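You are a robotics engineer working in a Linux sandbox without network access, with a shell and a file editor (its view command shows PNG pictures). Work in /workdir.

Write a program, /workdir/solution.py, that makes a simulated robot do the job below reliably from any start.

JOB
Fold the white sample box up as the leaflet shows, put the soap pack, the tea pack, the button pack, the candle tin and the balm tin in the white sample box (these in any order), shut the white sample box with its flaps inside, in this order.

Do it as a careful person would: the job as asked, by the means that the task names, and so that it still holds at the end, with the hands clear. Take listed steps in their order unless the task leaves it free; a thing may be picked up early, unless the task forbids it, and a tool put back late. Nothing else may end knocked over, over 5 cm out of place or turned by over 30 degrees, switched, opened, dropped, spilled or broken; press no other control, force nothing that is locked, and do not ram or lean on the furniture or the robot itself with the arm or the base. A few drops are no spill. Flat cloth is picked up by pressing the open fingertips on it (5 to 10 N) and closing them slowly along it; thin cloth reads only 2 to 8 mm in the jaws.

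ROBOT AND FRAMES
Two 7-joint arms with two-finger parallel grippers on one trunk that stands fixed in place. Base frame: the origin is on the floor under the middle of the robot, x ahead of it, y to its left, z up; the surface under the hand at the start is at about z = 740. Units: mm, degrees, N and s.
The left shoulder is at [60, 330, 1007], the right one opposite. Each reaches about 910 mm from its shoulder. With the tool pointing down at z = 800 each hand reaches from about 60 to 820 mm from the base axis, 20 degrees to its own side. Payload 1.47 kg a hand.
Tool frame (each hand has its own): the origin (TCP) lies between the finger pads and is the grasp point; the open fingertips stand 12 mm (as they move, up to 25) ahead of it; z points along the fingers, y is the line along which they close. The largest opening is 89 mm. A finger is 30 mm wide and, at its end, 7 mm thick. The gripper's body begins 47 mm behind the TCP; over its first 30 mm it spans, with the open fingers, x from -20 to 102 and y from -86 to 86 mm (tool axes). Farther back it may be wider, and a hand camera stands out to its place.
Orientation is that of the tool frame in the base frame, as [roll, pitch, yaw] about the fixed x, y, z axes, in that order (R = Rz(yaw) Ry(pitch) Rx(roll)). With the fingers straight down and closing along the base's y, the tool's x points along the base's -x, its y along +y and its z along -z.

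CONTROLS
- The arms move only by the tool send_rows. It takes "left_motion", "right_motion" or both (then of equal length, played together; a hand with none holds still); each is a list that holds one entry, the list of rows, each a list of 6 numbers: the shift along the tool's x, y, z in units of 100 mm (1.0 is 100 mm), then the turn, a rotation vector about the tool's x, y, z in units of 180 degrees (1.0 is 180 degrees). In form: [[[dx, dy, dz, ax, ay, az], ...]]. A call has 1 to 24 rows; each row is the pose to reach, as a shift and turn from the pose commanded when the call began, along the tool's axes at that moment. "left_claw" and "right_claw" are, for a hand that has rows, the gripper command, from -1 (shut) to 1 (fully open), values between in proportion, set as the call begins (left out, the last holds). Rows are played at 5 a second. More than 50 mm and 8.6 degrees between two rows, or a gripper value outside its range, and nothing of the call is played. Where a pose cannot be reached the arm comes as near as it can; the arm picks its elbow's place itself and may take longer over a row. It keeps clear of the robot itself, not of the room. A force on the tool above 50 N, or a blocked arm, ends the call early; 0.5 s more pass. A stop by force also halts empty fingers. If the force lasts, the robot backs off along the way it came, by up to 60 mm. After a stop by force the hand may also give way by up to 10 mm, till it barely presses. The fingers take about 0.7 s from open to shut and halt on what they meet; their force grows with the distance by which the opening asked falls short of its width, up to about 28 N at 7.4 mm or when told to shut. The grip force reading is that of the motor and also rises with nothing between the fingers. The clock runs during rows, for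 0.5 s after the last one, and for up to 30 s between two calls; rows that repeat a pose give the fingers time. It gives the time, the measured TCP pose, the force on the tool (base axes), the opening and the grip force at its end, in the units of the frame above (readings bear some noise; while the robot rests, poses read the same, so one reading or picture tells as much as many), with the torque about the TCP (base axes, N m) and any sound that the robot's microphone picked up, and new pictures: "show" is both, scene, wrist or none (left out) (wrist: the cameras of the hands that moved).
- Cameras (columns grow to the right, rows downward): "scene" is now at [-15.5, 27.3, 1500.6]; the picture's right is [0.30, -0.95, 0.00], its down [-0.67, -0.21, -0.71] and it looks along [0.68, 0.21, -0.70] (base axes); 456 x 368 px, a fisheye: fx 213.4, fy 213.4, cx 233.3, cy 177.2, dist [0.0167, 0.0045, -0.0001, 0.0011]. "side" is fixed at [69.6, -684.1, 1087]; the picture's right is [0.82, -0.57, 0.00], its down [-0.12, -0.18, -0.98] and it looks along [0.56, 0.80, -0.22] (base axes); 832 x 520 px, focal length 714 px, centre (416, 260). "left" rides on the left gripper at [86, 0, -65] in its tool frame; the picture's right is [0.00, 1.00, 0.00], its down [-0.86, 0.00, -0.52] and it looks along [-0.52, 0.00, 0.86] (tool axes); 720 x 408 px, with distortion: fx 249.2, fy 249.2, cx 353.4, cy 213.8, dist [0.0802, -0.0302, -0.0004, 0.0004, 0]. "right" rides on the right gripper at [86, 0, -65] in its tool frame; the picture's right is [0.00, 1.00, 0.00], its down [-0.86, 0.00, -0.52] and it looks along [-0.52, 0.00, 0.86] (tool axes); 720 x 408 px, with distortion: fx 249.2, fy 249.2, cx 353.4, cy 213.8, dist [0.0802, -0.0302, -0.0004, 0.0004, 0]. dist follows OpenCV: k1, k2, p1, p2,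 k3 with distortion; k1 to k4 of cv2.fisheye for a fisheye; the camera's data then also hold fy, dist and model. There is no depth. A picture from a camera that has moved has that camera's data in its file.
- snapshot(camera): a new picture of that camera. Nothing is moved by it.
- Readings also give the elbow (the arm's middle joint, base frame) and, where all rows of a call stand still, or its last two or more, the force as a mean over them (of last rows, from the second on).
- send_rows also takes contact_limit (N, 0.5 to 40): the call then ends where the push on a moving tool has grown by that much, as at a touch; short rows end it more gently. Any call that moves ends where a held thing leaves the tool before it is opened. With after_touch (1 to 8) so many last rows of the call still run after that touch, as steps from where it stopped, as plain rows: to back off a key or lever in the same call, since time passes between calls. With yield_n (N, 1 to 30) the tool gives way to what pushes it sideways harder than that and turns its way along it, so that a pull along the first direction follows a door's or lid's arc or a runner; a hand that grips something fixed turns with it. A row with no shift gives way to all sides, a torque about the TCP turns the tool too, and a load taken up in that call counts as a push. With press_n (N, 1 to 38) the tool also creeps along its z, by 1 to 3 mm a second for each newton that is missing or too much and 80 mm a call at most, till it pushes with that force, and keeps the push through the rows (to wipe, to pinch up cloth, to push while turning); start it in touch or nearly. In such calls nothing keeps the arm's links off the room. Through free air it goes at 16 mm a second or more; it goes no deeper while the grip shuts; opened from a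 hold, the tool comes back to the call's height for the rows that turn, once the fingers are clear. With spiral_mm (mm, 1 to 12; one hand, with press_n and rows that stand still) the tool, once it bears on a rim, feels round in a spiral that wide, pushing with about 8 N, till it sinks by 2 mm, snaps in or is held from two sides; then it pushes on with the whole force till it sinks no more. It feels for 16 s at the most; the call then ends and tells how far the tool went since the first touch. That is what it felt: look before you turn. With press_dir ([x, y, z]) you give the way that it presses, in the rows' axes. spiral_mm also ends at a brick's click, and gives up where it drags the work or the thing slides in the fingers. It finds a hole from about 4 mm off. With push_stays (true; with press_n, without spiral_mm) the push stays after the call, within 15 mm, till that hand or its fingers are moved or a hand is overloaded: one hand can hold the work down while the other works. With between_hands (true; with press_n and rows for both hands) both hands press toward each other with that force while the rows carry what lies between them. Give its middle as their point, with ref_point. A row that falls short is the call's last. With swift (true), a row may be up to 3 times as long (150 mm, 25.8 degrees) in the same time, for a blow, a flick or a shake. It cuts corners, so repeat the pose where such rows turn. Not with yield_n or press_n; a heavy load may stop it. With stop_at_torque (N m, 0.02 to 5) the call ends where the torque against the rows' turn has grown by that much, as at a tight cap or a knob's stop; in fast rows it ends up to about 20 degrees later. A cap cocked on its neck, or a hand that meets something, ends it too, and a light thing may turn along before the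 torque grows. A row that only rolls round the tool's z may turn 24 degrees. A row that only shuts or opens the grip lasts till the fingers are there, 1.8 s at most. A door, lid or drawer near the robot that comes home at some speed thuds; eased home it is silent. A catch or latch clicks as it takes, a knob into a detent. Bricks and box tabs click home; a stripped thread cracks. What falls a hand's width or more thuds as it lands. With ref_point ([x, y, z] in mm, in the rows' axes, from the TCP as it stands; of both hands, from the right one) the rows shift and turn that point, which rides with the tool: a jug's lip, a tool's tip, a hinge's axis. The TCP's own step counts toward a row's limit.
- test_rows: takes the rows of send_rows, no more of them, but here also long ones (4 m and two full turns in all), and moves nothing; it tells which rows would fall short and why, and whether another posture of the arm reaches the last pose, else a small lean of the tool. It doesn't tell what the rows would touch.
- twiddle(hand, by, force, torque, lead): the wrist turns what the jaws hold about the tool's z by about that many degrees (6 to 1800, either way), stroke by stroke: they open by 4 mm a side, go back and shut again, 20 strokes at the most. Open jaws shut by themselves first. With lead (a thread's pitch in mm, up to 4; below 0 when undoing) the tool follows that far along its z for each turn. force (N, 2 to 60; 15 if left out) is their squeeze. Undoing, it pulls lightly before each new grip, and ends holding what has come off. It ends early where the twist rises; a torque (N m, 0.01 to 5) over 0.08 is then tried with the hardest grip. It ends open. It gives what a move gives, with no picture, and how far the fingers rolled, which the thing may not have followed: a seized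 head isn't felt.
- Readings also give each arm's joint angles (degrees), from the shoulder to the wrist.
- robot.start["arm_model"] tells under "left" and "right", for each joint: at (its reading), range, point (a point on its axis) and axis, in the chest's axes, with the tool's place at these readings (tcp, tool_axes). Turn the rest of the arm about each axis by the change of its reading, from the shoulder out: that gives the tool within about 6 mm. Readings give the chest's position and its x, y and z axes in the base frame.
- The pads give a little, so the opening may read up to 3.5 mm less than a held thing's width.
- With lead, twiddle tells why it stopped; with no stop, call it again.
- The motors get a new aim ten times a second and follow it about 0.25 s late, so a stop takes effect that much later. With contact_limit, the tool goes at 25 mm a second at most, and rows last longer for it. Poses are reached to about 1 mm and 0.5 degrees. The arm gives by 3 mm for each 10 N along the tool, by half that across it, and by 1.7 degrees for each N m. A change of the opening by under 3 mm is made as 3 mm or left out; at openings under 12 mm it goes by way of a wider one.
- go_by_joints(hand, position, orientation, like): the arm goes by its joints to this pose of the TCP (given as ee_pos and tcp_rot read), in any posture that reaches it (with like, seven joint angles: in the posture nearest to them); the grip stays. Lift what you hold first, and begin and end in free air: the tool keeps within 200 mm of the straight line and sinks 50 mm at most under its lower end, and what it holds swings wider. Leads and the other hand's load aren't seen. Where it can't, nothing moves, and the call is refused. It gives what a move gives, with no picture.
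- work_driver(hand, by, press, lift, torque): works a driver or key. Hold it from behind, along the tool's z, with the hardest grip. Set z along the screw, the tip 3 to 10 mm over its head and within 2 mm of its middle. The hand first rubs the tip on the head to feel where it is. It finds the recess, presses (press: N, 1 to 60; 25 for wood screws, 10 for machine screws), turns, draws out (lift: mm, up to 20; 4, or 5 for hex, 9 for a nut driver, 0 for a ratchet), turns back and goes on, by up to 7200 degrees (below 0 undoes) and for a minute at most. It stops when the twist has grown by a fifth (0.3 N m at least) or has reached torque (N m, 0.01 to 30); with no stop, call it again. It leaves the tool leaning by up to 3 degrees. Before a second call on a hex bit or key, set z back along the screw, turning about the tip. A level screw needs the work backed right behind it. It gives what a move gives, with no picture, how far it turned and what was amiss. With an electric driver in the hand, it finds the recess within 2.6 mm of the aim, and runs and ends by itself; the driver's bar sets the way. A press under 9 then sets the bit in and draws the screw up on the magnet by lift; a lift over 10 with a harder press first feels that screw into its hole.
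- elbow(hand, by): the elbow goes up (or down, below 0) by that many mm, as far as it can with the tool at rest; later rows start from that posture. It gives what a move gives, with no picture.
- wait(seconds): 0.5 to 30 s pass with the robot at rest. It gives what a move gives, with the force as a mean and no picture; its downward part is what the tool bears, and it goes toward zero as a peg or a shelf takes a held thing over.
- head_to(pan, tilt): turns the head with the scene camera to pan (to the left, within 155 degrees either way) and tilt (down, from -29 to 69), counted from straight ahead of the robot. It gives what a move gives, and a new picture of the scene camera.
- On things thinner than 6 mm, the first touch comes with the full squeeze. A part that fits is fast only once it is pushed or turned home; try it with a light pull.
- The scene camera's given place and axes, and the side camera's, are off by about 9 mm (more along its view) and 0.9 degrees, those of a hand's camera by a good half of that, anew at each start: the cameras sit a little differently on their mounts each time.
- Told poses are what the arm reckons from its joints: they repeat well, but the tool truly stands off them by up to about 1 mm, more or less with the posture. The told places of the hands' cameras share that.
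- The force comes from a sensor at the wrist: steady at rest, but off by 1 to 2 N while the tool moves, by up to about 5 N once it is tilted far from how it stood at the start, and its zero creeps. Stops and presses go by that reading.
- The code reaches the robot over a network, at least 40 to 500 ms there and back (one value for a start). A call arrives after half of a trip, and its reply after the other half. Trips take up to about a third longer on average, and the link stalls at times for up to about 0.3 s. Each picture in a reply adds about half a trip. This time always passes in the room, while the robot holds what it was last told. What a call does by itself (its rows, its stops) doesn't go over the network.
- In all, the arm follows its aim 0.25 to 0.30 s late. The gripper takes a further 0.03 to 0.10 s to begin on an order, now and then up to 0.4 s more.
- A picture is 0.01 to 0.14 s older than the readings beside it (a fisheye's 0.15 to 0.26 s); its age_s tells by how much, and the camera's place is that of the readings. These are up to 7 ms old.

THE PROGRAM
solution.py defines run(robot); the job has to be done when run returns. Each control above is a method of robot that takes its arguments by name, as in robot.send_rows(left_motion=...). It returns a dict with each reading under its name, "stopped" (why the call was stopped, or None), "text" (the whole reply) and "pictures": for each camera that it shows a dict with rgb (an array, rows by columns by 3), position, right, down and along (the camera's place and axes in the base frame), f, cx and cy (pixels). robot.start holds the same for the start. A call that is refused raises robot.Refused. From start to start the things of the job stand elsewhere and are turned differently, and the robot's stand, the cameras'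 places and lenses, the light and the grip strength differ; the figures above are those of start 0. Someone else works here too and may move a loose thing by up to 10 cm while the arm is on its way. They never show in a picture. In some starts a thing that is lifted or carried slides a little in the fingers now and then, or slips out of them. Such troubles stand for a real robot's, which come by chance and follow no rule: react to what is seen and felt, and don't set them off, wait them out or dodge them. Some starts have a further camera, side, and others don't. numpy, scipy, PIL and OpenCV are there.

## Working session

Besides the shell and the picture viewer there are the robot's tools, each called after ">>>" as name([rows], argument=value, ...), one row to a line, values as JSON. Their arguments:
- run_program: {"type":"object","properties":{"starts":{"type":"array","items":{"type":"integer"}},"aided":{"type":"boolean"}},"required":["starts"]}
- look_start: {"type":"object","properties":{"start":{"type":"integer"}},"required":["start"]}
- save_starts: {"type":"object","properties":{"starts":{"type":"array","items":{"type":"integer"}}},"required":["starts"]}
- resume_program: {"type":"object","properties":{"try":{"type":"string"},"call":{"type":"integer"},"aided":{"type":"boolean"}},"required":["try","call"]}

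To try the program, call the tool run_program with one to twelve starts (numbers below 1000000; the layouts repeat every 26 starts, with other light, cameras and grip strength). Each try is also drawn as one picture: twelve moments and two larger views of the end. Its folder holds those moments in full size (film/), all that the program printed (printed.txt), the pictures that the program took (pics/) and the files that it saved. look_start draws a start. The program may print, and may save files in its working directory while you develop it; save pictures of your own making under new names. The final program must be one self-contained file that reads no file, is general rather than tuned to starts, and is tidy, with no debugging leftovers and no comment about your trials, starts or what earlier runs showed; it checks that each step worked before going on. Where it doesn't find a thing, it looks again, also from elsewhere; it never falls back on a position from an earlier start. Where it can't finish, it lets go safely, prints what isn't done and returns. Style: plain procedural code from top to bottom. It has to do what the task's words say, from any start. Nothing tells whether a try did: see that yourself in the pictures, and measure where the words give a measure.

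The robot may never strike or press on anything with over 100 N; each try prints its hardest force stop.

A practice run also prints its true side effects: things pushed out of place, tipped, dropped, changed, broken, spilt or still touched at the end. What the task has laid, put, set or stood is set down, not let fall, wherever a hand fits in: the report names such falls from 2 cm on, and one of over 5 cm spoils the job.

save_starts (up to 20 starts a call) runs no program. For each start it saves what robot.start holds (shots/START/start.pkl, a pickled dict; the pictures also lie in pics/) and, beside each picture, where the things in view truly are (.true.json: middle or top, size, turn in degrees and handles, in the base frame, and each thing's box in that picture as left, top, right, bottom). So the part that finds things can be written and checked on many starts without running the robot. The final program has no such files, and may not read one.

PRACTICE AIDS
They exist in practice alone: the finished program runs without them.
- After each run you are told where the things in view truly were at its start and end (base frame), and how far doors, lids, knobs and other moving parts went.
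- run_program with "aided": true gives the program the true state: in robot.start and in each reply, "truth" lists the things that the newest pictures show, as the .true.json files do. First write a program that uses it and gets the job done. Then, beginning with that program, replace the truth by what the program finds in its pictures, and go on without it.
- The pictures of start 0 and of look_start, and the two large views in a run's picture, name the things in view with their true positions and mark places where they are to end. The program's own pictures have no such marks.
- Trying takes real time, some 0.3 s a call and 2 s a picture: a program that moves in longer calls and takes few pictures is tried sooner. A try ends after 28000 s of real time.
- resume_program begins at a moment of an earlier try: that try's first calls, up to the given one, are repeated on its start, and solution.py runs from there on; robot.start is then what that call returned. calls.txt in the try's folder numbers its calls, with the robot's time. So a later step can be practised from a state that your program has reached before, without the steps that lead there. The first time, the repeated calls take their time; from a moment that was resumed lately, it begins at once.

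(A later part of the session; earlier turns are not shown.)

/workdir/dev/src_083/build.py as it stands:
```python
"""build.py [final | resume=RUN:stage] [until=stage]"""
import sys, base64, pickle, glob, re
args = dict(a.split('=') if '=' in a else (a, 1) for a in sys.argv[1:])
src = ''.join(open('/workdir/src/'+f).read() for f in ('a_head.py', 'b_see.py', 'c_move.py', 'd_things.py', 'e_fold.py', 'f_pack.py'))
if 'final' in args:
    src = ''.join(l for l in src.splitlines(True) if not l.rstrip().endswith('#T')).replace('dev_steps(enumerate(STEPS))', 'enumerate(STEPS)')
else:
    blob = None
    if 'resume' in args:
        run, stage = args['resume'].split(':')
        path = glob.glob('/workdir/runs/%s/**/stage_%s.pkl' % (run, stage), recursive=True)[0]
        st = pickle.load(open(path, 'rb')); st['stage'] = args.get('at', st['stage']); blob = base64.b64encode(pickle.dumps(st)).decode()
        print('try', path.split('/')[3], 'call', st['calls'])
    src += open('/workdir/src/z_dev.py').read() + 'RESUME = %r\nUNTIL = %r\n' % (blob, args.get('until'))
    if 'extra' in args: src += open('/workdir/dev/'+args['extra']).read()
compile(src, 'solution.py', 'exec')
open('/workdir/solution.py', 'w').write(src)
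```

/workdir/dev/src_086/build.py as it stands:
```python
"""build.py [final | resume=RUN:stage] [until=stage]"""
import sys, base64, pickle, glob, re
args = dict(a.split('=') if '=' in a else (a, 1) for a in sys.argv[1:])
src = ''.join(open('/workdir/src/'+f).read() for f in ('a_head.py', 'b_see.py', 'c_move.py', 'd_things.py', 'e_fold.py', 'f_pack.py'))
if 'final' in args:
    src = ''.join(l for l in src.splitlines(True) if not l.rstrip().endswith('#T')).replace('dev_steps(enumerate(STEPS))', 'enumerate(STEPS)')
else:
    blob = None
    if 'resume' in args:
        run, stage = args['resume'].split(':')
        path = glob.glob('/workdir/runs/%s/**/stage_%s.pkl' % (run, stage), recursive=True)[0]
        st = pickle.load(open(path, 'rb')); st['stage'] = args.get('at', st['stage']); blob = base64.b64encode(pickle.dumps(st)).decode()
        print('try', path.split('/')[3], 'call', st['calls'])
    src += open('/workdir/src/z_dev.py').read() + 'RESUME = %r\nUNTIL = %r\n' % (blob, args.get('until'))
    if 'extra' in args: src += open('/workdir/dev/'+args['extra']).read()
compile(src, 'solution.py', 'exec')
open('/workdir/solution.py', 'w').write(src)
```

```bash
cd /workdir/src; python3 build.py; cat ../dev/x_verbose.py; cat b_see.py
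```

```text
_act = act
def act(control, **a):
    r = _act(control, **a)
    hands = [h for h in (L, R) if h + '_motion' in a or a.get('hand') == h]
    for h in hands:
        print('   @%d' % CALLS[0], control, h, len(a.get(h + '_motion', [[]])[0]), {k: np.round(v, 2) for k, v in a.items() if 'motion' not in k and k != 'hand' and k not in ('like', 'position', 'orientation')}, np.array(r[h + '_ee_pos']), np.array(r[h + '_tcp_rot']), 'F', np.array(r[h + '_force']), 'J', np.array(r[h + '_joint angles']).round(), 'E', np.array(r[h + '_elbow']).round())
    if r['stopped']: print(r['text'])
    return r

# ---------------------------------------------------------------- pictures

def project(pic, points, correction=None):
    """Pixels of base-frame points. The correction is the camera's true shift and turn in its own axes."""
    correction = S['mount'][pic['camera']] if correction is None else correction
    axes = np.array([pic['right'], pic['down'], pic['along']], float).T
    seen = (np.asarray(points, float) - pic['position']) @ axes - correction[:3]
    seen = seen @ Rotation.from_rotvec(np.radians(correction[3:])).as_matrix()
    x, y, z = seen[..., 0], seen[..., 1], seen[..., 2]
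    k = list(pic.get('dist', [])) + [0.0] * 5
    if pic.get('model') == 'fisheye':
        radius = np.hypot(x, y) + 1e-9
        t = np.arctan2(radius, z)
        t = t * (1 + k[0] * t ** 2 + k[1] * t ** 4 + k[2] * t ** 6 + k[3] * t ** 8)
        u, v = x / radius * t, y / radius * t
    else:
        u, v = x / np.maximum(z, 1), y / np.maximum(z, 1)
        r2 = np.minimum(u * u + v * v, 3)
        gain = 1 + k[0] * r2 + k[1] * r2 ** 2 + k[4] * r2 ** 3
        u, v = (u * gain + 2 * k[2] * u * v + k[3] * (r2 + 2 * u * u),
                v * gain + 2 * k[3] * u * v + k[2] * (r2 + 2 * v * v))
    pixels = np.stack([pic['cx'] + pic['f'] * u, pic['cy'] + pic.get('fy', pic['f']) * v], -1)
    return np.clip(pixels, -5000, 5000)


def sample(image, pixels):
    """The image's values at an array of pixels; zero outside it."""
    grid = np.asarray(pixels, np.float32)
    rows = grid if grid.ndim == 3 else grid[None]
    values = cv2.remap(image, rows[..., 0].copy(), rows[..., 1].copy(), cv2.INTER_LINEAR)
    return values if grid.ndim == 3 else values[0]


def sorted_colours(pic, camera):
    """The picture with maps of its tint, of the green table and of white card added."""
    rgb = cv2.GaussianBlur(np.asarray(pic['rgb'], np.float32), (0, 0), 0.9) + 2
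    logs = np.log(rgb)
    tint, light = logs[..., [0, 2]] - logs[..., 1:2], logs[..., 1]
    green = (tint[..., 0] < -0.18) & (np.abs(tint[..., 1] + 0.08) < 0.13) & (light > 3)
    table_tint = np.median(tint[green], axis=0) if green.mean() > 0.02 else np.array([-0.31, -0.08])
    light = light - (np.median(light[green]) if green.mean() > 0.02 else 4.2)
    tint = tint - table_tint
    table = (np.linalg.norm(tint, axis=-1) < 0.13) & (light > -0.9)
    card = (np.linalg.norm(tint - CARD_TINT, axis=-1) < 0.13) & (light > -0.6)
    whiteness = rgb[..., 0] - np.exp(table_tint[0]) * rgb[..., 1]
    return dict(pic, camera=camera, position=np.array(pic['position'], float), tint=tint, light=light,
                table=table.astype(np.float32), card=card.astype(np.float32),
                whiteness=whiteness.astype(np.float32))


def table_grid(step):
    """A grid of base-frame points on the table, in front of the robot."""
    xs, ys = np.arange(100, 1000, step), np.arange(-750, 800, step)
    return np.stack(np.meshgrid(xs, ys, [S['table']], indexing='ij'), -1)[:, :, 0]


def box_mask(pic, where, folds):
    """The part of the picture that the box would cover."""
    frames = panel_frames(folds)
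    mask = np.zeros(pic['table'].shape, np.uint8)
    for name in PANELS:
        corners = np.vstack([panel_corners(name, frames, height) for height in (0, CARD)])
        pixels = project(pic, placed(corners, where))
        cv2.fillConvexPoly(mask, cv2.convexHull(np.round(pixels * 8).astype(np.int32)), 1, shift=3)
    return mask.astype(np.float32)


def box_edges(pic, where, folds, names, reach):
    """Where the picture shows the named panels' outline against the table, within reach pixels.

    Gives the outline's points in the box frame, the pixels found for them, the outline's normals in the
    picture, and the number of points whose edge is not hidden by something else.
    """
    frames = panel_frames(folds)
    eye = about(UP, -where[2]) @ (pic['position'] - placed([0, 0, 0], where))
    points, alongs, middles = [], [], []
    for name in names:
        corners, face = panel_corners(name, frames), frames[name][0] @ UP
        middle = corners.mean(axis=0)
        for a, b in zip(corners, np.roll(corners, 1, axis=0)):
            length = np.linalg.norm(b - a)
            along = (b - a) / length
            outward = np.cross(along, face) * np.sign(np.cross(along, face) @ (a - middle))
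            for s in np.arange(4, length - 3, 4):
                point = a + along * s
                points.append(point - face * CARD / 2 * np.sign((eye - point) @ face * ((eye - point) @ outward)))
                alongs.append(along)
                middles.append(middle)
    points = np.array(points)
    pixels, ahead, inside = (project(pic, placed(p, where)) for p in (points, points + alongs, middles))
    normals = (ahead - pixels)[:, ::-1] * [1, -1]
    normals /= np.linalg.norm(normals, axis=1, keepdims=True) + 1e-9
    normals *= np.sign(np.sum(normals * (pixels - inside), axis=1, keepdims=True))
    mask = box_mask(pic, where, folds)
    height, width = mask.shape
    free = np.all([sample(mask, pixels + normals * d) < 0.3 for d in (2.5, 5)], axis=0)
    free &= np.all((pixels > 6) & (pixels < [width - 7, height - 7]), axis=1)
    if not free.any():
        return np.zeros((0, 3)), np.zeros((0, 2)), np.zeros((0, 2)), 0
    points, pixels, normals = points[free], pixels[free], normals[free]
    steps = np.arange(-reach - 3, reach + 3.1, 0.5)
    lines = pixels[:, None] + normals[:, None] * steps[None, :, None]
    white, table, card = (sample(pic[key], lines) for key in ('whiteness', 'table', 'card'))
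    drop = white[:, 4:-8] - white[:, 8:-4]
    drop = np.maximum(drop, 0) * (card[:, :-12] > 0.5) * (table[:, 12:] > 0.5)
    peak = np.argmax(drop, axis=1)[:, None]
    weights = np.maximum(drop - 0.5 * drop.max(axis=1, keepdims=True), 0)
    weights *= np.abs(np.arange(drop.shape[1]) - peak) <= 4
    found = weights.sum(axis=1) > 0
    offsets = (weights @ steps[6:-6])[found] / weights.sum(axis=1)[found]
    in_view = np.mean(table + card, axis=1) > 0.7
    pixels = pixels[found] + normals[found] * offsets[:, None]
    return points[found], pixels, normals[found], int(np.sum(in_view | found))


def softened(misses, scale):
    """Misses scaled down so that outliers count for little in a sum of squares."""
    return np.sign(misses) * scale * np.sqrt(np.log1p((misses / scale) ** 2))


def fit_box(pics, where, folds, names, cameras=(), reaches=(14, 6, 3)):
    """Refine the box's place, and the mounts of the named cameras. Also gives the share of edges that fit."""
    where = np.array(where, float)
    for reach in reaches:
        edges = [box_edges(pic, where, folds, names, reach) for pic in pics]
        if sum(len(edge[0]) for edge in edges) < 25:
            return where, 0.0

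        def misses(values):
            mounts = dict(S['mount'], **{c: values[3 + 6 * i:9 + 6 * i] for i, c in enumerate(cameras)})
            off = np.concatenate([
                np.sum((project(pic, placed(points, values), mounts[pic['camera']]) - pixels) * normals, axis=1)
                for pic, (points, pixels, normals, _) in zip(pics, edges)])
            priors = [mounts[c] / [4, 4, 4, 0.5, 0.5, 0.5] for c in cameras]
            return np.concatenate([softened(off, reach / 4), *priors, (values[:3] - where) * 0.02])

        fit = least_squares(misses, np.concatenate([where] + [S['mount'][c] for c in cameras]), max_nfev=25)
        where = fit.x[:3]
        for i, camera in enumerate(cameras):
            S['mount'][camera] = fit.x[3 + 6 * i:9 + 6 * i]
    count = sum(len(edge[0]) for edge in edges)
    return where, float(np.sum(np.abs(fit.fun[:count]) < softened(2.8, reach / 4)) / sum(edge[3] for edge in edges))


def search_box(pics, folds, yaws):
    """The two likeliest rough places of the box, from its footprint among the white patches on the table."""
    step = 6
    grid = table_grid(step) + UP * CARD
    card, table = (np.max([sample(pic[key], project(pic, grid)) for pic in pics], axis=0) for key in ('card', 'table'))
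    card = np.where(table > 0.5, 0, card)
    card, table = (np.pad(image, 40).astype(np.float32) for image in (card, table))
    frames = panel_frames(folds)
    places = []
    for yaw in yaws:
        shape = np.zeros((121, 121), np.uint8)
        for name in PANELS:
            corners = panel_corners(name, frames) @ about(UP, yaw).T
            cv2.fillConvexPoly(shape, np.round(corners[:, 1::-1] / step + 60).astype(np.int32), 1)
        ring = (cv2.dilate(shape, np.ones((9, 9), np.uint8)) - shape).astype(np.float32)
        score = (cv2.matchTemplate(card - 3 * table, shape.astype(np.float32), cv2.TM_CCORR)
                 + cv2.matchTemplate(2 * table - card, ring, cv2.TM_CCORR))
        i, j = np.unravel_index(np.argmax(score), score.shape)
        places.append((score[i, j], grid[0, 0, 0] + (i + 20) * step, grid[0, 0, 1] + (j + 20) * step, yaw))
    places = [np.array(place[1:]) for place in sorted(places, reverse=True)]
    return places[:1] + [place for place in places if abs(wrapped(place[2] - places[0][2])) > 30][:1]


def search_near(pics, where, folds):
    """The rough place, uphill from where, at which the box covers most white card and least table."""
    def cover(place):
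        return sum(np.sum(box_mask(pic, place, folds) * (pic['card'] - pic['table'])) for pic in pics)

    moves = np.vstack([np.zeros(3), np.diag([1, 1, 0.4]), -np.diag([1, 1, 0.4])])
    for step in [24] * 8 + [12] * 6 + [5] * 6:
        where = max(where + moves * step, key=cover)
    return where


def seen_fold(pics, name, angles):
    """The one of these angles of a panel that best explains the pictures; the first where they tell nothing."""
    scores = np.zeros(len(angles))
    scores[0] = 150
    ground = table_grid(10)
    ground = ground[(ground[..., 0] > S['near'] + 15) & (ground[..., 0] < 700) & (np.abs(ground[..., 1]) < 480)]
    for pic in pics:
        rays = ground - pic['position']
        ahead = ground[rays @ pic['along'] > 0.55 * np.linalg.norm(rays, axis=1)]
        on_table = cv2.fillConvexPoly(np.zeros_like(pic['card']), cv2.convexHull(np.int32(project(pic, ahead))), 1)
        evidence = pic['card'] * on_table - pic['table'] * (pic['card'] == 0)
        scores += [np.sum(box_mask(pic, S['box'], {**S['folds'], name: angle}) * evidence) for angle in angles]
    trace('  seen', name, scores - scores.max())  #T
    return angles[int(np.argmax(scores))]


def is_tin(name):
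    return name.endswith('tin')


def thing_corners(name):
    """A thing's corners in its own frame."""
    length, width, height = THINGS[name]['size']
    if length == width:
        ring = np.array([toward(a)[:2] for a in range(0, 360, 15)]) * width / 2
    else:
        ring = np.array([(-1, -1), (1, -1), (1, 1), (-1, 1)]) * [length / 2, width / 2]
    return np.array([(x, y, z) for z in (0, height) for x, y in ring])


def grid_round(point, height):
    """A fine level grid round a point, at a height over the table."""
    cells = np.arange(-80, 80, 0.8)
    return np.stack(np.meshgrid(point[0] + cells, point[1] + cells, [S['table'] + height], indexing='ij'), -1)[:, :, 0]


def thing_patches(pic, name, grid):
    """The outlines, in cells of the grid, of the patches that have the thing's colour; the largest first."""
    pixels = project(pic, grid)
    tint, light = sample(pic['tint'], pixels), sample(pic['light'], pixels)
    own = np.array(THINGS[name]['tint'])
    depth = tint @ own / (own @ own)
    alike = np.linalg.norm(tint - depth[..., None] * own, axis=-1) < 0.1 + 0.2 * depth * np.linalg.norm(own)
    background = in_tray(grid) * (own @ CARD_TINT) / (own @ own)
    contrast = (depth - background) / (1 - background)
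    mask = (light > -1.3) & alike & (contrast > 0.52)
    if is_tin(name):
        # Glare on the glossy lid makes its colour pale, but leaves the hue.
        hue = (own - CARD_TINT) / np.linalg.norm(own - CARD_TINT)
        colour = tint - CARD_TINT
        mask |= (light > -0.2) & (colour @ hue > 0.12) & (np.abs(colour @ [hue[1], -hue[0]]) < 0.07)
    mask = cv2.morphologyEx(mask.astype(np.uint8), cv2.MORPH_OPEN, np.ones((2, 2), np.uint8))
    patches = []
    for outline in cv2.findContours(mask, cv2.RETR_EXTERNAL, cv2.CHAIN_APPROX_NONE)[0]:
        if len(outline) > 15:
            inside = cv2.drawContours(np.zeros_like(mask), [outline], 0, 1, -1) & mask
            fullest = np.percentile(np.maximum(depth, contrast)[inside > 0], 90)
            if (0.62 if is_tin(name) else 0.72) < fullest < (1.3 if name == 'soap pack' else 2):
                patches.append(outline)
    return sorted(patches, key=cv2.contourArea, reverse=True)


def fit_thing(pic, name, near):
    """The place of a thing near a point, and the share of its outline that fits."""
    length, width, height = THINGS[name]['size']
    lift = CARD * in_tray([near[0], near[1], 0])
    top = S['table'] + lift + height
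    grid = grid_round(near, lift + height)
    patches = thing_patches(pic, name, grid)
    if not patches or cv2.contourArea(cv2.convexHull(patches[0])) * 0.64 < 0.3 * length * width:
        return None, 0.0
    rim = grid[patches[0][:, 0, 1], patches[0][:, 0, 0]]
    middle = (rim.max(axis=0) + rim.min(axis=0)) / 2
    slack = max(2.5, 2 * np.linalg.norm(middle - pic['position']) / pic['f'])
    beyond = rim + 2 * slack * (rim - middle) / (np.linalg.norm(rim - middle, axis=1, keepdims=True) + 1e-9)
    rim = rim[sample(pic['table'] + pic['card'], project(pic, beyond)) > 0.5][::3, :2]
    if len(rim) < 12:
        return None, 0.0

    def outline(where):
        rays = placed(thing_corners(name) + UP * lift, where) - pic['position']
        flat = (pic['position'] + rays * ((top - pic['position'][2]) / rays[:, 2:]))[:, :2]
        return flat[cv2.convexHull(np.float32(flat), returnPoints=False)[:, 0]]

    def misses(where):
        corners = outline(where)
        normals = (np.roll(corners, -1, axis=0) - corners)[:, ::-1] * [1, -1]
        normals /= np.linalg.norm(normals, axis=1, keepdims=True)
        return np.max(rim @ normals.T - np.sum(corners * normals, axis=1), axis=1)

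    fits = [least_squares(misses, [middle[0], middle[1], yaw], loss='cauchy', f_scale=1.5, max_nfev=25)
            for yaw in ([0] if length == width else range(0, 180, 30))]
    fit = min(fits, key=lambda f: f.cost)
    whole = cv2.arcLength(np.float32(outline(fit.x)), True) / 2.65
    return fit.x, min(1.0, np.sum(np.abs(fit.fun) < slack) / whole)


def find_thing(pics, name, least_share=0.4):
    """The place of a thing that lies on the table or in the box, from the picture that shows it best; or None."""
    length, width, height = THINGS[name]['size']
    grid = table_grid(3) + UP * height
    best = (0.0, None)
    for pic in pics:
        patches = [p for p in thing_patches(pic, name, grid)
                   if 0.25 < cv2.contourArea(cv2.convexHull(p)) * 9 / (length * width) < 3]
        for patch in patches[:3]:
            near = grid[patch[:, 0, 1], patch[:, 0, 0]].mean(axis=0)
            where, share = fit_thing(pic, name, near)
            score = share / np.linalg.norm(near - pic['position'])
            if share > least_share and score > best[0]:
                best = (score, where)
    return best[1]
```

>>> run_program(starts=[98,99], aided=true)

```text
start 98: the program ran to its end; ended at 998 s after 561 calls; force stops 0; side effects: none; picture: runs/091_start98/film.png
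truly, at the start (base frame, mm): white sample box middle [644.0, 177.0, 741.0], turned 21.0 degrees; soap pack middle [541.0, -59.0, 749.0], turned -9.0 degrees; white sample box inside top [643.0, 178.0, 743.0], turned 21.0 degrees; tea pack middle [739.0, -214.0, 749.0], turned 103.0 degrees; button pack middle [777.0, -21.0, 748.0], turned 60.0 degrees; candle tin middle [733.0, -104.0, 749.0], turned 44.0 degrees; balm tin middle [639.0, -105.0, 749.0], turned -160.0 degrees; white sample box left side middle [538.0, 136.0, 741.0], turned to -0.0 degrees (shut 90.0, open 0.0); white sample box left back ear middle [501.0, 232.0, 741.0], turned to 0.0 degrees (shut 90.0, open 0.0); white sample box left front ear middle [575.0, 40.0, 741.0], turned to -0.0 degrees (shut 90.0, open 0.0); white sample box left lid wing middle [475.0, 331.0, 741.0], turned to 0.0 degrees (shut 90.0, open 0.0); white sample box back wall middle [607.0, 273.0, 741.0], turned to -0.0 degrees (shut 90.0, open 0.0); white sample box front wall middle [681.0, 80.0, 741.0], turned to -0.0 degrees (shut 90.0, open 0.0); white sample box lid middle [571.0, 365.0, 741.0], turned to 0.0 degrees (shut 90.0, open 0.0); white sample box wall top middle [692.0, 53.0, 741.0], turned to -0.0 degrees (shut 90.0, open 0.0); white sample box inner wall middle [702.0, 25.0, 741.0], turned to -0.0 degrees (shut 90.0, open 0.0)
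truly, at the end (base frame, mm): white sample box middle [470.0, 189.0, 741.0], turned 3.0 degrees; soap pack middle [567.0, -397.0, 749.0], turned -46.0 degrees; white sample box inside top [470.0, 191.0, 743.0], turned 3.0 degrees; tea pack middle [471.0, -395.0, 749.0], turned 84.0 degrees; button pack middle [686.0, -303.0, 748.0], turned 38.0 degrees; candle tin middle [365.0, -399.0, 749.0], turned 14.0 degrees; balm tin middle [683.0, -398.0, 749.0], turned 175.0 degrees; white sample box inner wall middle [475.0, 95.0, 806.0], turned to 78.1 degrees (shut 90.0, open 0.0); white sample box wall top middle [476.0, 77.0, 785.0], turned to 9.6 degrees (shut 90.0, open 0.0); white sample box lid middle [457.0, 390.0, 741.0], turned to -0.0 degrees (shut 90.0, open 0.0); white sample box right back ear middle [523.0, 267.0, 769.0], turned to 88.0 degrees (shut 90.0, open 0.0); white sample box left back ear middle [407.0, 259.0, 769.0], turned to 88.1 degrees (shut 90.0, open 0.0); white sample box front wall middle [475.0, 95.0, 762.0], turned to 50.4 degrees (shut 90.0, open 0.0); white sample box back wall middle [463.0, 292.0, 741.0], turned to 0.0 degrees (shut 90.0, open 0.0); white sample box right front ear middle [532.0, 118.0, 769.0], turned to 88.0 degrees (shut 90.0, open 0.0); white sample box left front ear middle [416.0, 111.0, 769.0], turned to 87.7 degrees (shut 90.0, open 0.0)
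truly, parts that move: white sample box left side turns from 90 (shut) to 0 (open) degrees: -0 at the start, -0 to 147.7 on the way, 88.3 at the end; white sample box left back ear turns from 90 (shut) to 0 (open) degrees: 0 at the start, -31.5 to 152.7 on the way, 88.1 at the end; white sample box left front ear turns from 90 (shut) to 0 (open) degrees: -0 at the start, -31.6 to 150.1 on the way, 87.7 at the end; white sample box left lid wing turns from 90 (shut) to 0 (open) degrees: 0 at the start, 0 to 0.1 on the way, 0.1 at the end; white sample box back wall turns from 90 (shut) to 0 (open) degrees: -0 at the start, -0 to 0.8 on the way, 0 at the end; white sample box front wall turns from 90 (shut) to 0 (open) degrees: -0 at the start, -0.1 to 90.5 on the way, 50.4 at the end; white sample box lid turns from 90 (shut) to 0 (open) degrees: 0 at the start, -0.1 to 0.1 on the way, -0 at the end; white sample box wall top turns from 90 (shut) to 0 (open) degrees: -0 at the start, -0 to 23.7 on the way, 9.6 at the end
Trouble: the front wall would not roll over and lock @352
Trouble: the front wall would not roll over and lock @454
STOP @520 stopped in row 3 (right hand): the held thing left the tool; the commanded pose is now the measured one @520
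Trouble: the front wall would not roll over and lock @557
Not done: rolling the front wall over the ears, making room for the lid, folding the lid's wings and flap, raising the back wall, packing the five things, shutting the box @561

start 99: the program ran to its end; ended at 1160 s after 540 calls; force stops 0; side effects: none; picture: runs/091_start99/film.png
truly, at the start (base frame, mm): white sample box middle [454.0, 133.0, 741.0], turned 20.0 degrees; soap pack middle [844.0, -119.0, 749.0], turned -5.0 degrees; white sample box inside top [453.0, 135.0, 743.0], turned 20.0 degrees; tea pack middle [633.0, -15.0, 749.0], turned -52.0 degrees; button pack middle [807.0, 49.0, 748.0], turned 71.0 degrees; candle tin middle [589.0, -104.0, 749.0], turned 157.0 degrees; balm tin middle [720.0, 42.0, 749.0], turned -170.0 degrees; white sample box right back ear middle [524.0, 269.0, 741.0], turned to 0.0 degrees (shut 90.0, open 0.0); white sample box right side middle [560.0, 173.0, 741.0], turned to -0.0 degrees (shut 90.0, open 0.0); white sample box back wall middle [418.0, 230.0, 741.0], turned to -0.0 degrees (shut 90.0, open 0.0); white sample box right lid wing middle [479.0, 361.0, 741.0], turned to 0.0 degrees (shut 90.0, open 0.0); white sample box right front ear middle [596.0, 76.0, 741.0], turned to -0.0 degrees (shut 90.0, open 0.0); white sample box lid middle [384.0, 322.0, 741.0], turned to 0.0 degrees (shut 90.0, open 0.0); white sample box front wall middle [490.0, 37.0, 741.0], turned to -0.0 degrees (shut 90.0, open 0.0); white sample box inner wall middle [510.0, -19.0, 741.0], turned to -0.0 degrees (shut 90.0, open 0.0); white sample box wall top middle [500.0, 9.0, 741.0], turned to -0.0 degrees (shut 90.0, open 0.0)
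truly, at the end (base frame, mm): white sample box middle [467.0, -142.0, 741.0], turned -1.0 degrees; soap pack middle [413.0, -165.0, 752.0], turned -92.0 degrees; white sample box inside top [467.0, -141.0, 743.0], turned -1.0 degrees; tea pack middle [520.0, -167.0, 752.0], turned -92.0 degrees; button pack middle [460.0, -167.0, 751.0], turned -2.0 degrees; candle tin middle [433.0, -104.0, 752.0], turned 124.0 degrees; balm tin middle [500.0, -106.0, 752.0], turned 146.0 degrees; white sample box wall top middle [466.0, -216.0, 795.0], turned to 90.3 degrees (shut 90.0, open 0.0); white sample box lid flap middle [466.0, -207.0, 781.0], turned to 89.8 degrees (shut 90.0, open 0.0); white sample box right front ear middle [523.0, -217.0, 768.0], turned to 89.6 degrees (shut 90.0, open 0.0); white sample box front wall middle [466.0, -219.0, 768.0], turned to 89.5 degrees (shut 90.0, open 0.0); white sample box inner wall middle [466.0, -212.0, 768.0], turned to 88.9 degrees (shut 90.0, open 0.0); white sample box lid middle [467.0, -135.0, 799.0], turned to 89.3 degrees (shut 90.0, open 0.0); white sample box left front ear middle [409.0, -215.0, 767.0], turned to 89.6 degrees (shut 90.0, open 0.0); white sample box right lid wing middle [549.0, -141.0, 779.0], turned to 90.5 degrees (shut 90.0, open 0.0); white sample box right side middle [554.0, -144.0, 768.0], turned to 89.7 degrees (shut 90.0, open 0.0)
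truly, parts that move: white sample box right back ear turns from 90 (shut) to 0 (open) degrees: 0 at the start, -27.5 to 153.4 on the way, 90.3 at the end; white sample box right side turns from 90 (shut) to 0 (open) degrees: -0 at the start, -0 to 146.1 on the way, 89.7 at the end; white sample box back wall turns from 90 (shut) to 0 (open) degrees: -0 at the start, -0.2 to 90.5 on the way, 87.4 at the end; white sample box right lid wing turns from 90 (shut) to 0 (open) degrees: 0 at the start, 0 to 152.8 on the way, 90.5 at the end; white sample box right front ear turns from 90 (shut) to 0 (open) degrees: -0 at the start, -27.6 to 149.6 on the way, 89.6 at the end; white sample box lid turns from 90 (shut) to 0 (open) degrees: 0 at the start, -0.3 to 94.3 on the way, 89.3 at the end; white sample box front wall turns from 90 (shut) to 0 (open) degrees: -0 at the start, -0 to 90.5 on the way, 89.5 at the end; white sample box inner wall turns from 90 (shut) to 0 (open) degrees: -0 at the start, -0 to 108.8 on the way, 88.9 at the end
The box is folded, packed and shut. @540
```

```bash
cd /workdir/runs; sed -n '/== fold_sides/,$p' 091_start98/log.txt | head -120 | cut -c1-200
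```

```text
== fold_sides @134 t=247 cpu 26
box [487.6  21.    3.7] 1.00 err [ 0.6 -1.  -0.3]  @140
  good 1.0
  touched r [160.3   0.1   0. ] F[-1. -0.  4.] 
  leant r [153.2  -1.4   1. ] F[13.  2.  0.] 
  lifted r [129.   -1.4  45.6] F[ 6. -0.  3.] l [-59.   -1.2   2.8] F[-2. -0. 33.] 
  good 3.04
gap 125 @152
  good 1.82
  over r [67.7 -0.2 27.1] F[ 5. -2. 10.] RS=145 RF=-22 RB=-22
gap 125 @155
box [483.4  22.9   3.2] 0.95 err [ 0.4 -1.1  0.2] RS=87 RF=-13 RB=-13 @158
  seen ('side', 1) [     0.  -5194. -14838.]
  good 0.98
  touched l [-159.8    0.5   -0.3] F[-0.  2.  4.] 
  leant l [-153.8   -0.3   -0.2] F[-13.   0.   9.] 
  lifted l [-133.7    0.8   41.5] F[-8.  2.  4.] r [59.6 -0.4  3.1] F[ 3. -0. 30.] 
gap 125 @169
  good 0.72
  over l [-67.3   0.7  25.2] F[-10.   5.   9.] LS=147 LF=-27 LB=-27
gap 125 @172
box [478.5  21.4   2.2] 0.98 err [-0.5 -1.6  0.2] LS=88 LF=-15 LB=-15 @175
  seen ('side', -1) [     0.  -4876. -12958.]
== fold_ears @175 t=334 cpu 28
  ear l [56.2 45.4 16.3] F[-1.  1.  0.] r [-54.8 -40.    2.8] F[ 0.  0. 20.] 
box [477.6  20.3   2.1] 0.94 err [ 0.6 -1.7  0.1] RB=89 @191
  seen ('ear', 1, 1) [    0.  -422. -2224. -3367.]
  ear l [-55.4  45.8  15. ] F[0. 1. 0.] r [ 56.  -40.2   2.6] F[-0.  1. 19.] 
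box [476.8  19.9   2. ] 0.95 err [ 0.8 -2.1  0. ] LB=89 @204
  seen ('ear', -1, 1) [    0.  -635. -2453. -3561.]
  ear r [-56.4 -46.3  16.6] F[1. 1. 0.] l [56.  39.7  3.3] F[-1. -1. 20.] 
box [474.8  21.6   2.1] 0.95 err [ 0.8 -1.4  0.1] LF=88 @217
  seen ('ear', -1, -1) [    0.  -524. -2052. -3503.]
  ear r [ 55.7 -44.7  14.9] F[0. 1. 1.] l [-56.   39.8   3.1] F[-2.  0. 20.] 
box [474.4  22.1   2. ] 0.95 err [ 0.4 -1.9  0. ] RF=88 @230
  seen ('ear', 1, -1) [    0.  -687. -2245. -3678.]
== square_sides @230 t=472 cpu 29
box [474.9  22.3   1.9] 0.96 err [ 0.9 -1.7 -0.1]  @236
  seen ('side', -1) [     0.  -8601. -10147.]
  seen ('side', 1) [     0.  -8323. -10504.]
== fold_front @236 t=482 cpu 30
  good 0.51
  touched r [  -0.2 -208.6   -0.1] F[1. 2. 2.] 
  leant r [  -0.  -199.4    0. ] F[  1. -11.   5.] 
  caught r [  -0.  -199.4    0. ] F[  1. -11.   5.] l [ 0.9 32.6  8.2] F[-3. -0. 29.] 
  edge r [   0.2 -158.3   53. ] F[ 0. -2.  4.] l [ 1.2 34.6  7.9] F[-3.  3. 30.] WT=4 IW=26
  plough r [   0.5 -156.    42.9] F[1. 1. 1.] l [ 1.3 34.5  7.9] F[-3.  2. 30.] IW=24
  up r [  0.5 -89.3  87.7] F[1. 1. 1.] l [ 1.3 34.5  7.9] F[-3.  2. 30.] 
  bent r [  0.7 -47.8  56. ] F[1. 1. 0.] l [ 1.4 34.5  7.9] F[-3.  2. 30.] 
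box [473.5  27.    1.7] 0.72 err [ 0.5 -1.  -0.3]  @262
  good 0.82
  touched r [   0.7 -207.5   -0.2] F[-0.  1.  4.] 
  leant r [   1.5 -194.8    0. ] F[  0. -10.   7.] 
  caught r [   1.5 -194.8    0. ] F[  0. -10.   7.] l [ 0.5 31.4  8.2] F[-3. -1. 28.] 
  edge r [   0.1 -124.1   50.7] F[ 1. -4.  3.] l [ 0.7 31.8  8.2] F[-3. -1. 28.] FW=32 WT=21 IW=83
  plough r [   0.7 -155.8   43.1] F[0. 1. 0.] l [ 0.8 31.9  8.2] F[-3. -1. 28.] FW=17 WT=9 IW=46
  up r [  0.9 -90.3  88.2] F[1. 1. 1.] l [ 0.9 31.9  8.2] F[-2. -1. 28.] FW=11 WT=7 IW=42
  bent r [ -0.4 -47.8  56.2] F[1. 1. 1.] l [ 0.9 31.9  8.2] F[-2. -1. 28.] 
box [471.5  30.7   1.6] 0.70 err [ 0.5 -0.3 -0.4]  @288
  good 0.74
  touched r [   0.4 -208.7   -0.3] F[-0.  1.  5.] 
  leant r [   0.5 -183.1   -0.1] F[-0. -2.  7.] 
  caught r [   0.5 -183.1   -0.1] F[-0. -2.  7.] l [-0.1 32.   8. ] F[-2. -2. 28.] 
  edge r [   1.4 -114.2   55.2] F[-1. -5. 10.] l [ 0.4 34.   8.1] F[-3.  1. 29.] FW=65 WT=10
  plough r [  -0.5 -156.3   41.7] F[1. 1. 1.] l [ 0.5 34.   8.1] F[-3.  1. 30.] FW=30 WT=8
  up r [ -0.8 -90.1  87.6] F[1. 0. 1.] l [ 0.6 33.9  8.1] F[-3.  1. 30.] FW=57 WT=12 IW=56
  bent r [ -0.1 -46.6  57.4] F[1. 0. 4.] l [ 0.6 33.9  8.1] F[-3.  1. 30.] FW=62 WT=18 IW=100
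  roll 56 r [  0.6 -56.3  51.7] F[-2. -5. 10.] FW=79 WT=4 IW=70
  roll 54 r [  0.7 -56.5  43.6] F[-3. -7. 12.] FW=77 IW=84
  roll 52 r [  1.  -58.1  35.6] F[-1. -5. 10.] FW=75 IW=96
  roll 51 r [  1.  -59.5  31.8] F[-4. -4. 15.] WT=6 IW=102
  roll 52 r [  0.9 -62.5  24.8] F[-1. -2. 12.] IW=111
  roll 51 r [  1.  -63.2  24.2] F[1. 4. 9.] LS=89 WT=8
miss @325 right 5.3 0.8 [-101.  -31.  135.  118.   33.   43.   11.] []
box [472.   55.3   2. ] 0.93 err [ 1.  -0.7  0. ] FW=42 IW=66 @329
  roll 55 r [ -0.2 -57.5  45.7] F[ 3. -2. -5.] FW=77 IW=90
  roll 53 r [ -0.1 -57.3  41.2] F[-2. -5.  5.] FW=79 IW=97
  roll 49 r [  0.3 -59.2  33.6] F[-2. -5.  4.] FW=76 WT=9 IW=107
  roll 46 r [  0.3 -59.1  29.2] F[-1. -1.  9.] LF=89 FW=80 WT=3 IW=119
  roll 46 r [  0.3 -59.   26.6] F[-1.  4. 11.] RF=90 FW=82 IW=122
  roll 46 r [  0.5 -59.7  25.8] F[2. 9. 8.] WT=5
gap 124 @347
miss @348 right 4.5 0.4 [-95. -38. 128. 114.  41.  48.   8.] []
miss @349 right 5.7 0.4 [-88. -31. 118. 111.  32.  58.  13.] []
miss @350 right 4.4 0.3 [-76. -36.  91. 124.  42.  63.  81.] []
box [472.2  72.8   2.1] 0.77 err [ 0.2 -0.2  0.1] FW=47 WT=8 IW=74 @352
Trouble: the front wall would not roll over and lock
box [471.6  71.9   2.1] 1.00 err [-0.4 -1.1  0.1]  @362
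  roll 55 r [ -0.1 -58.1  44.9] F[ 2. -2. -5.] RF=88 FW=76 WT=6 IW=92
  roll 53 r [  0.  -58.   40.5] F[-2. -5.  4.] FW=77 IW=98
  roll 48 r [  0.4 -58.9  32.8] F[-2. -4.  5.] IW=109
  roll 47 r [  0.5 -59.   29.8] F[-2. -1.  8.] FW=79 WT=3 IW=117
  roll 47 r [  0.5 -59.4  26.4] F[-2.  3. 10.] FW=81 IW=121
  roll 46 r [  0.5 -59.9  26.1] F[1. 8. 8.] WT=5
gap 124 @380
miss @381 right 4.5 0.4 [ 33.  26.   6. 114.  -4.  40.  40.] []
box [472.7  89.8   2.3] 0.77 err [ 0.7 -0.2  0.3] FW=47 WT=8 IW=74 @385
  roll 54 r [ -0.9 -57.7  45.3] F[ 2. -1. -3.] FW=79 WT=6 IW=92
  roll 53 r [ -0.5 -57.2  42. ] F[-2. -5.  6.] IW=99
  roll 48 r [ -0.1 -58.6  32.4] F[-0. -4.  4.] WT=9 IW=110
  roll 45 r [  0.1 -58.7  28.8] F[-1. -2.  8.] FW=82 WT=5 IW=120
  roll 44 r [  0.2 -59.1  26.7] F[-2.  4. 10.] FW=84 WT=4 IW=125
  roll 44 r [  0.1 -59.4  25.3] F[1. 9. 7.] FW=85 IW=126
gap 122 @403
box [472.  103.2   2.6] 0.83 err [-0.   0.2 -0.4] FW=50 WT=9 IW=78 @408
  roll 56 r [  0.  -58.8  44.2] F[ 2. -3. -5.] FW=77 WT=6 IW=91
  roll 53 r [  0.1 -58.   41.3] F[-2. -6.  5.] FW=79 IW=97
  roll 49 r [  0.3 -60.   34. ] F[-1. -6.  5.] FW=76 WT=7 IW=108
  roll 46 r [  0.4 -59.4  29.4] F[-1. -1.  8.] FW=81 WT=2 IW=119
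  roll 46 r [  0.5 -60.4  25.8] F[-1.  2.  9.] FW=82 IW=123
  roll 46 r [  0.6 -60.8  24.9] F[1. 7. 6.] WT=4
gap 123 @426
miss @427 right 5.1 0.3 [ 62.  32. -22. 108.  16.  44.  28.] []
miss @428 right 4.7 0.2 [ 63.  23. -24. 105.  11.  54.  31.] []
box [470.6 118.    3. ] 0.95 err [ 0.6 -1.  -0. ] FW=50 WT=10 IW=78 @431
  roll 55 r [  0.3 -58.1  44.5] F[ 2. -2. -5.] FW=77 WT=6 IW=91
  roll 53 r [  0.6 -57.7  41.8] F[-2. -6.  5.] FW=79 IW=97
  roll 48 r [  0.9 -59.5  33.2] F[-2. -6.  5.] FW=77 WT=8 IW=109
  roll 46 r [  0.7 -59.2  29.6] F[-1. -1.  7.] FW=80 WT=3 IW=119
  roll 45 r [  0.7 -59.9  26.9] F[0. 4. 9.] FW=82 IW=123
```

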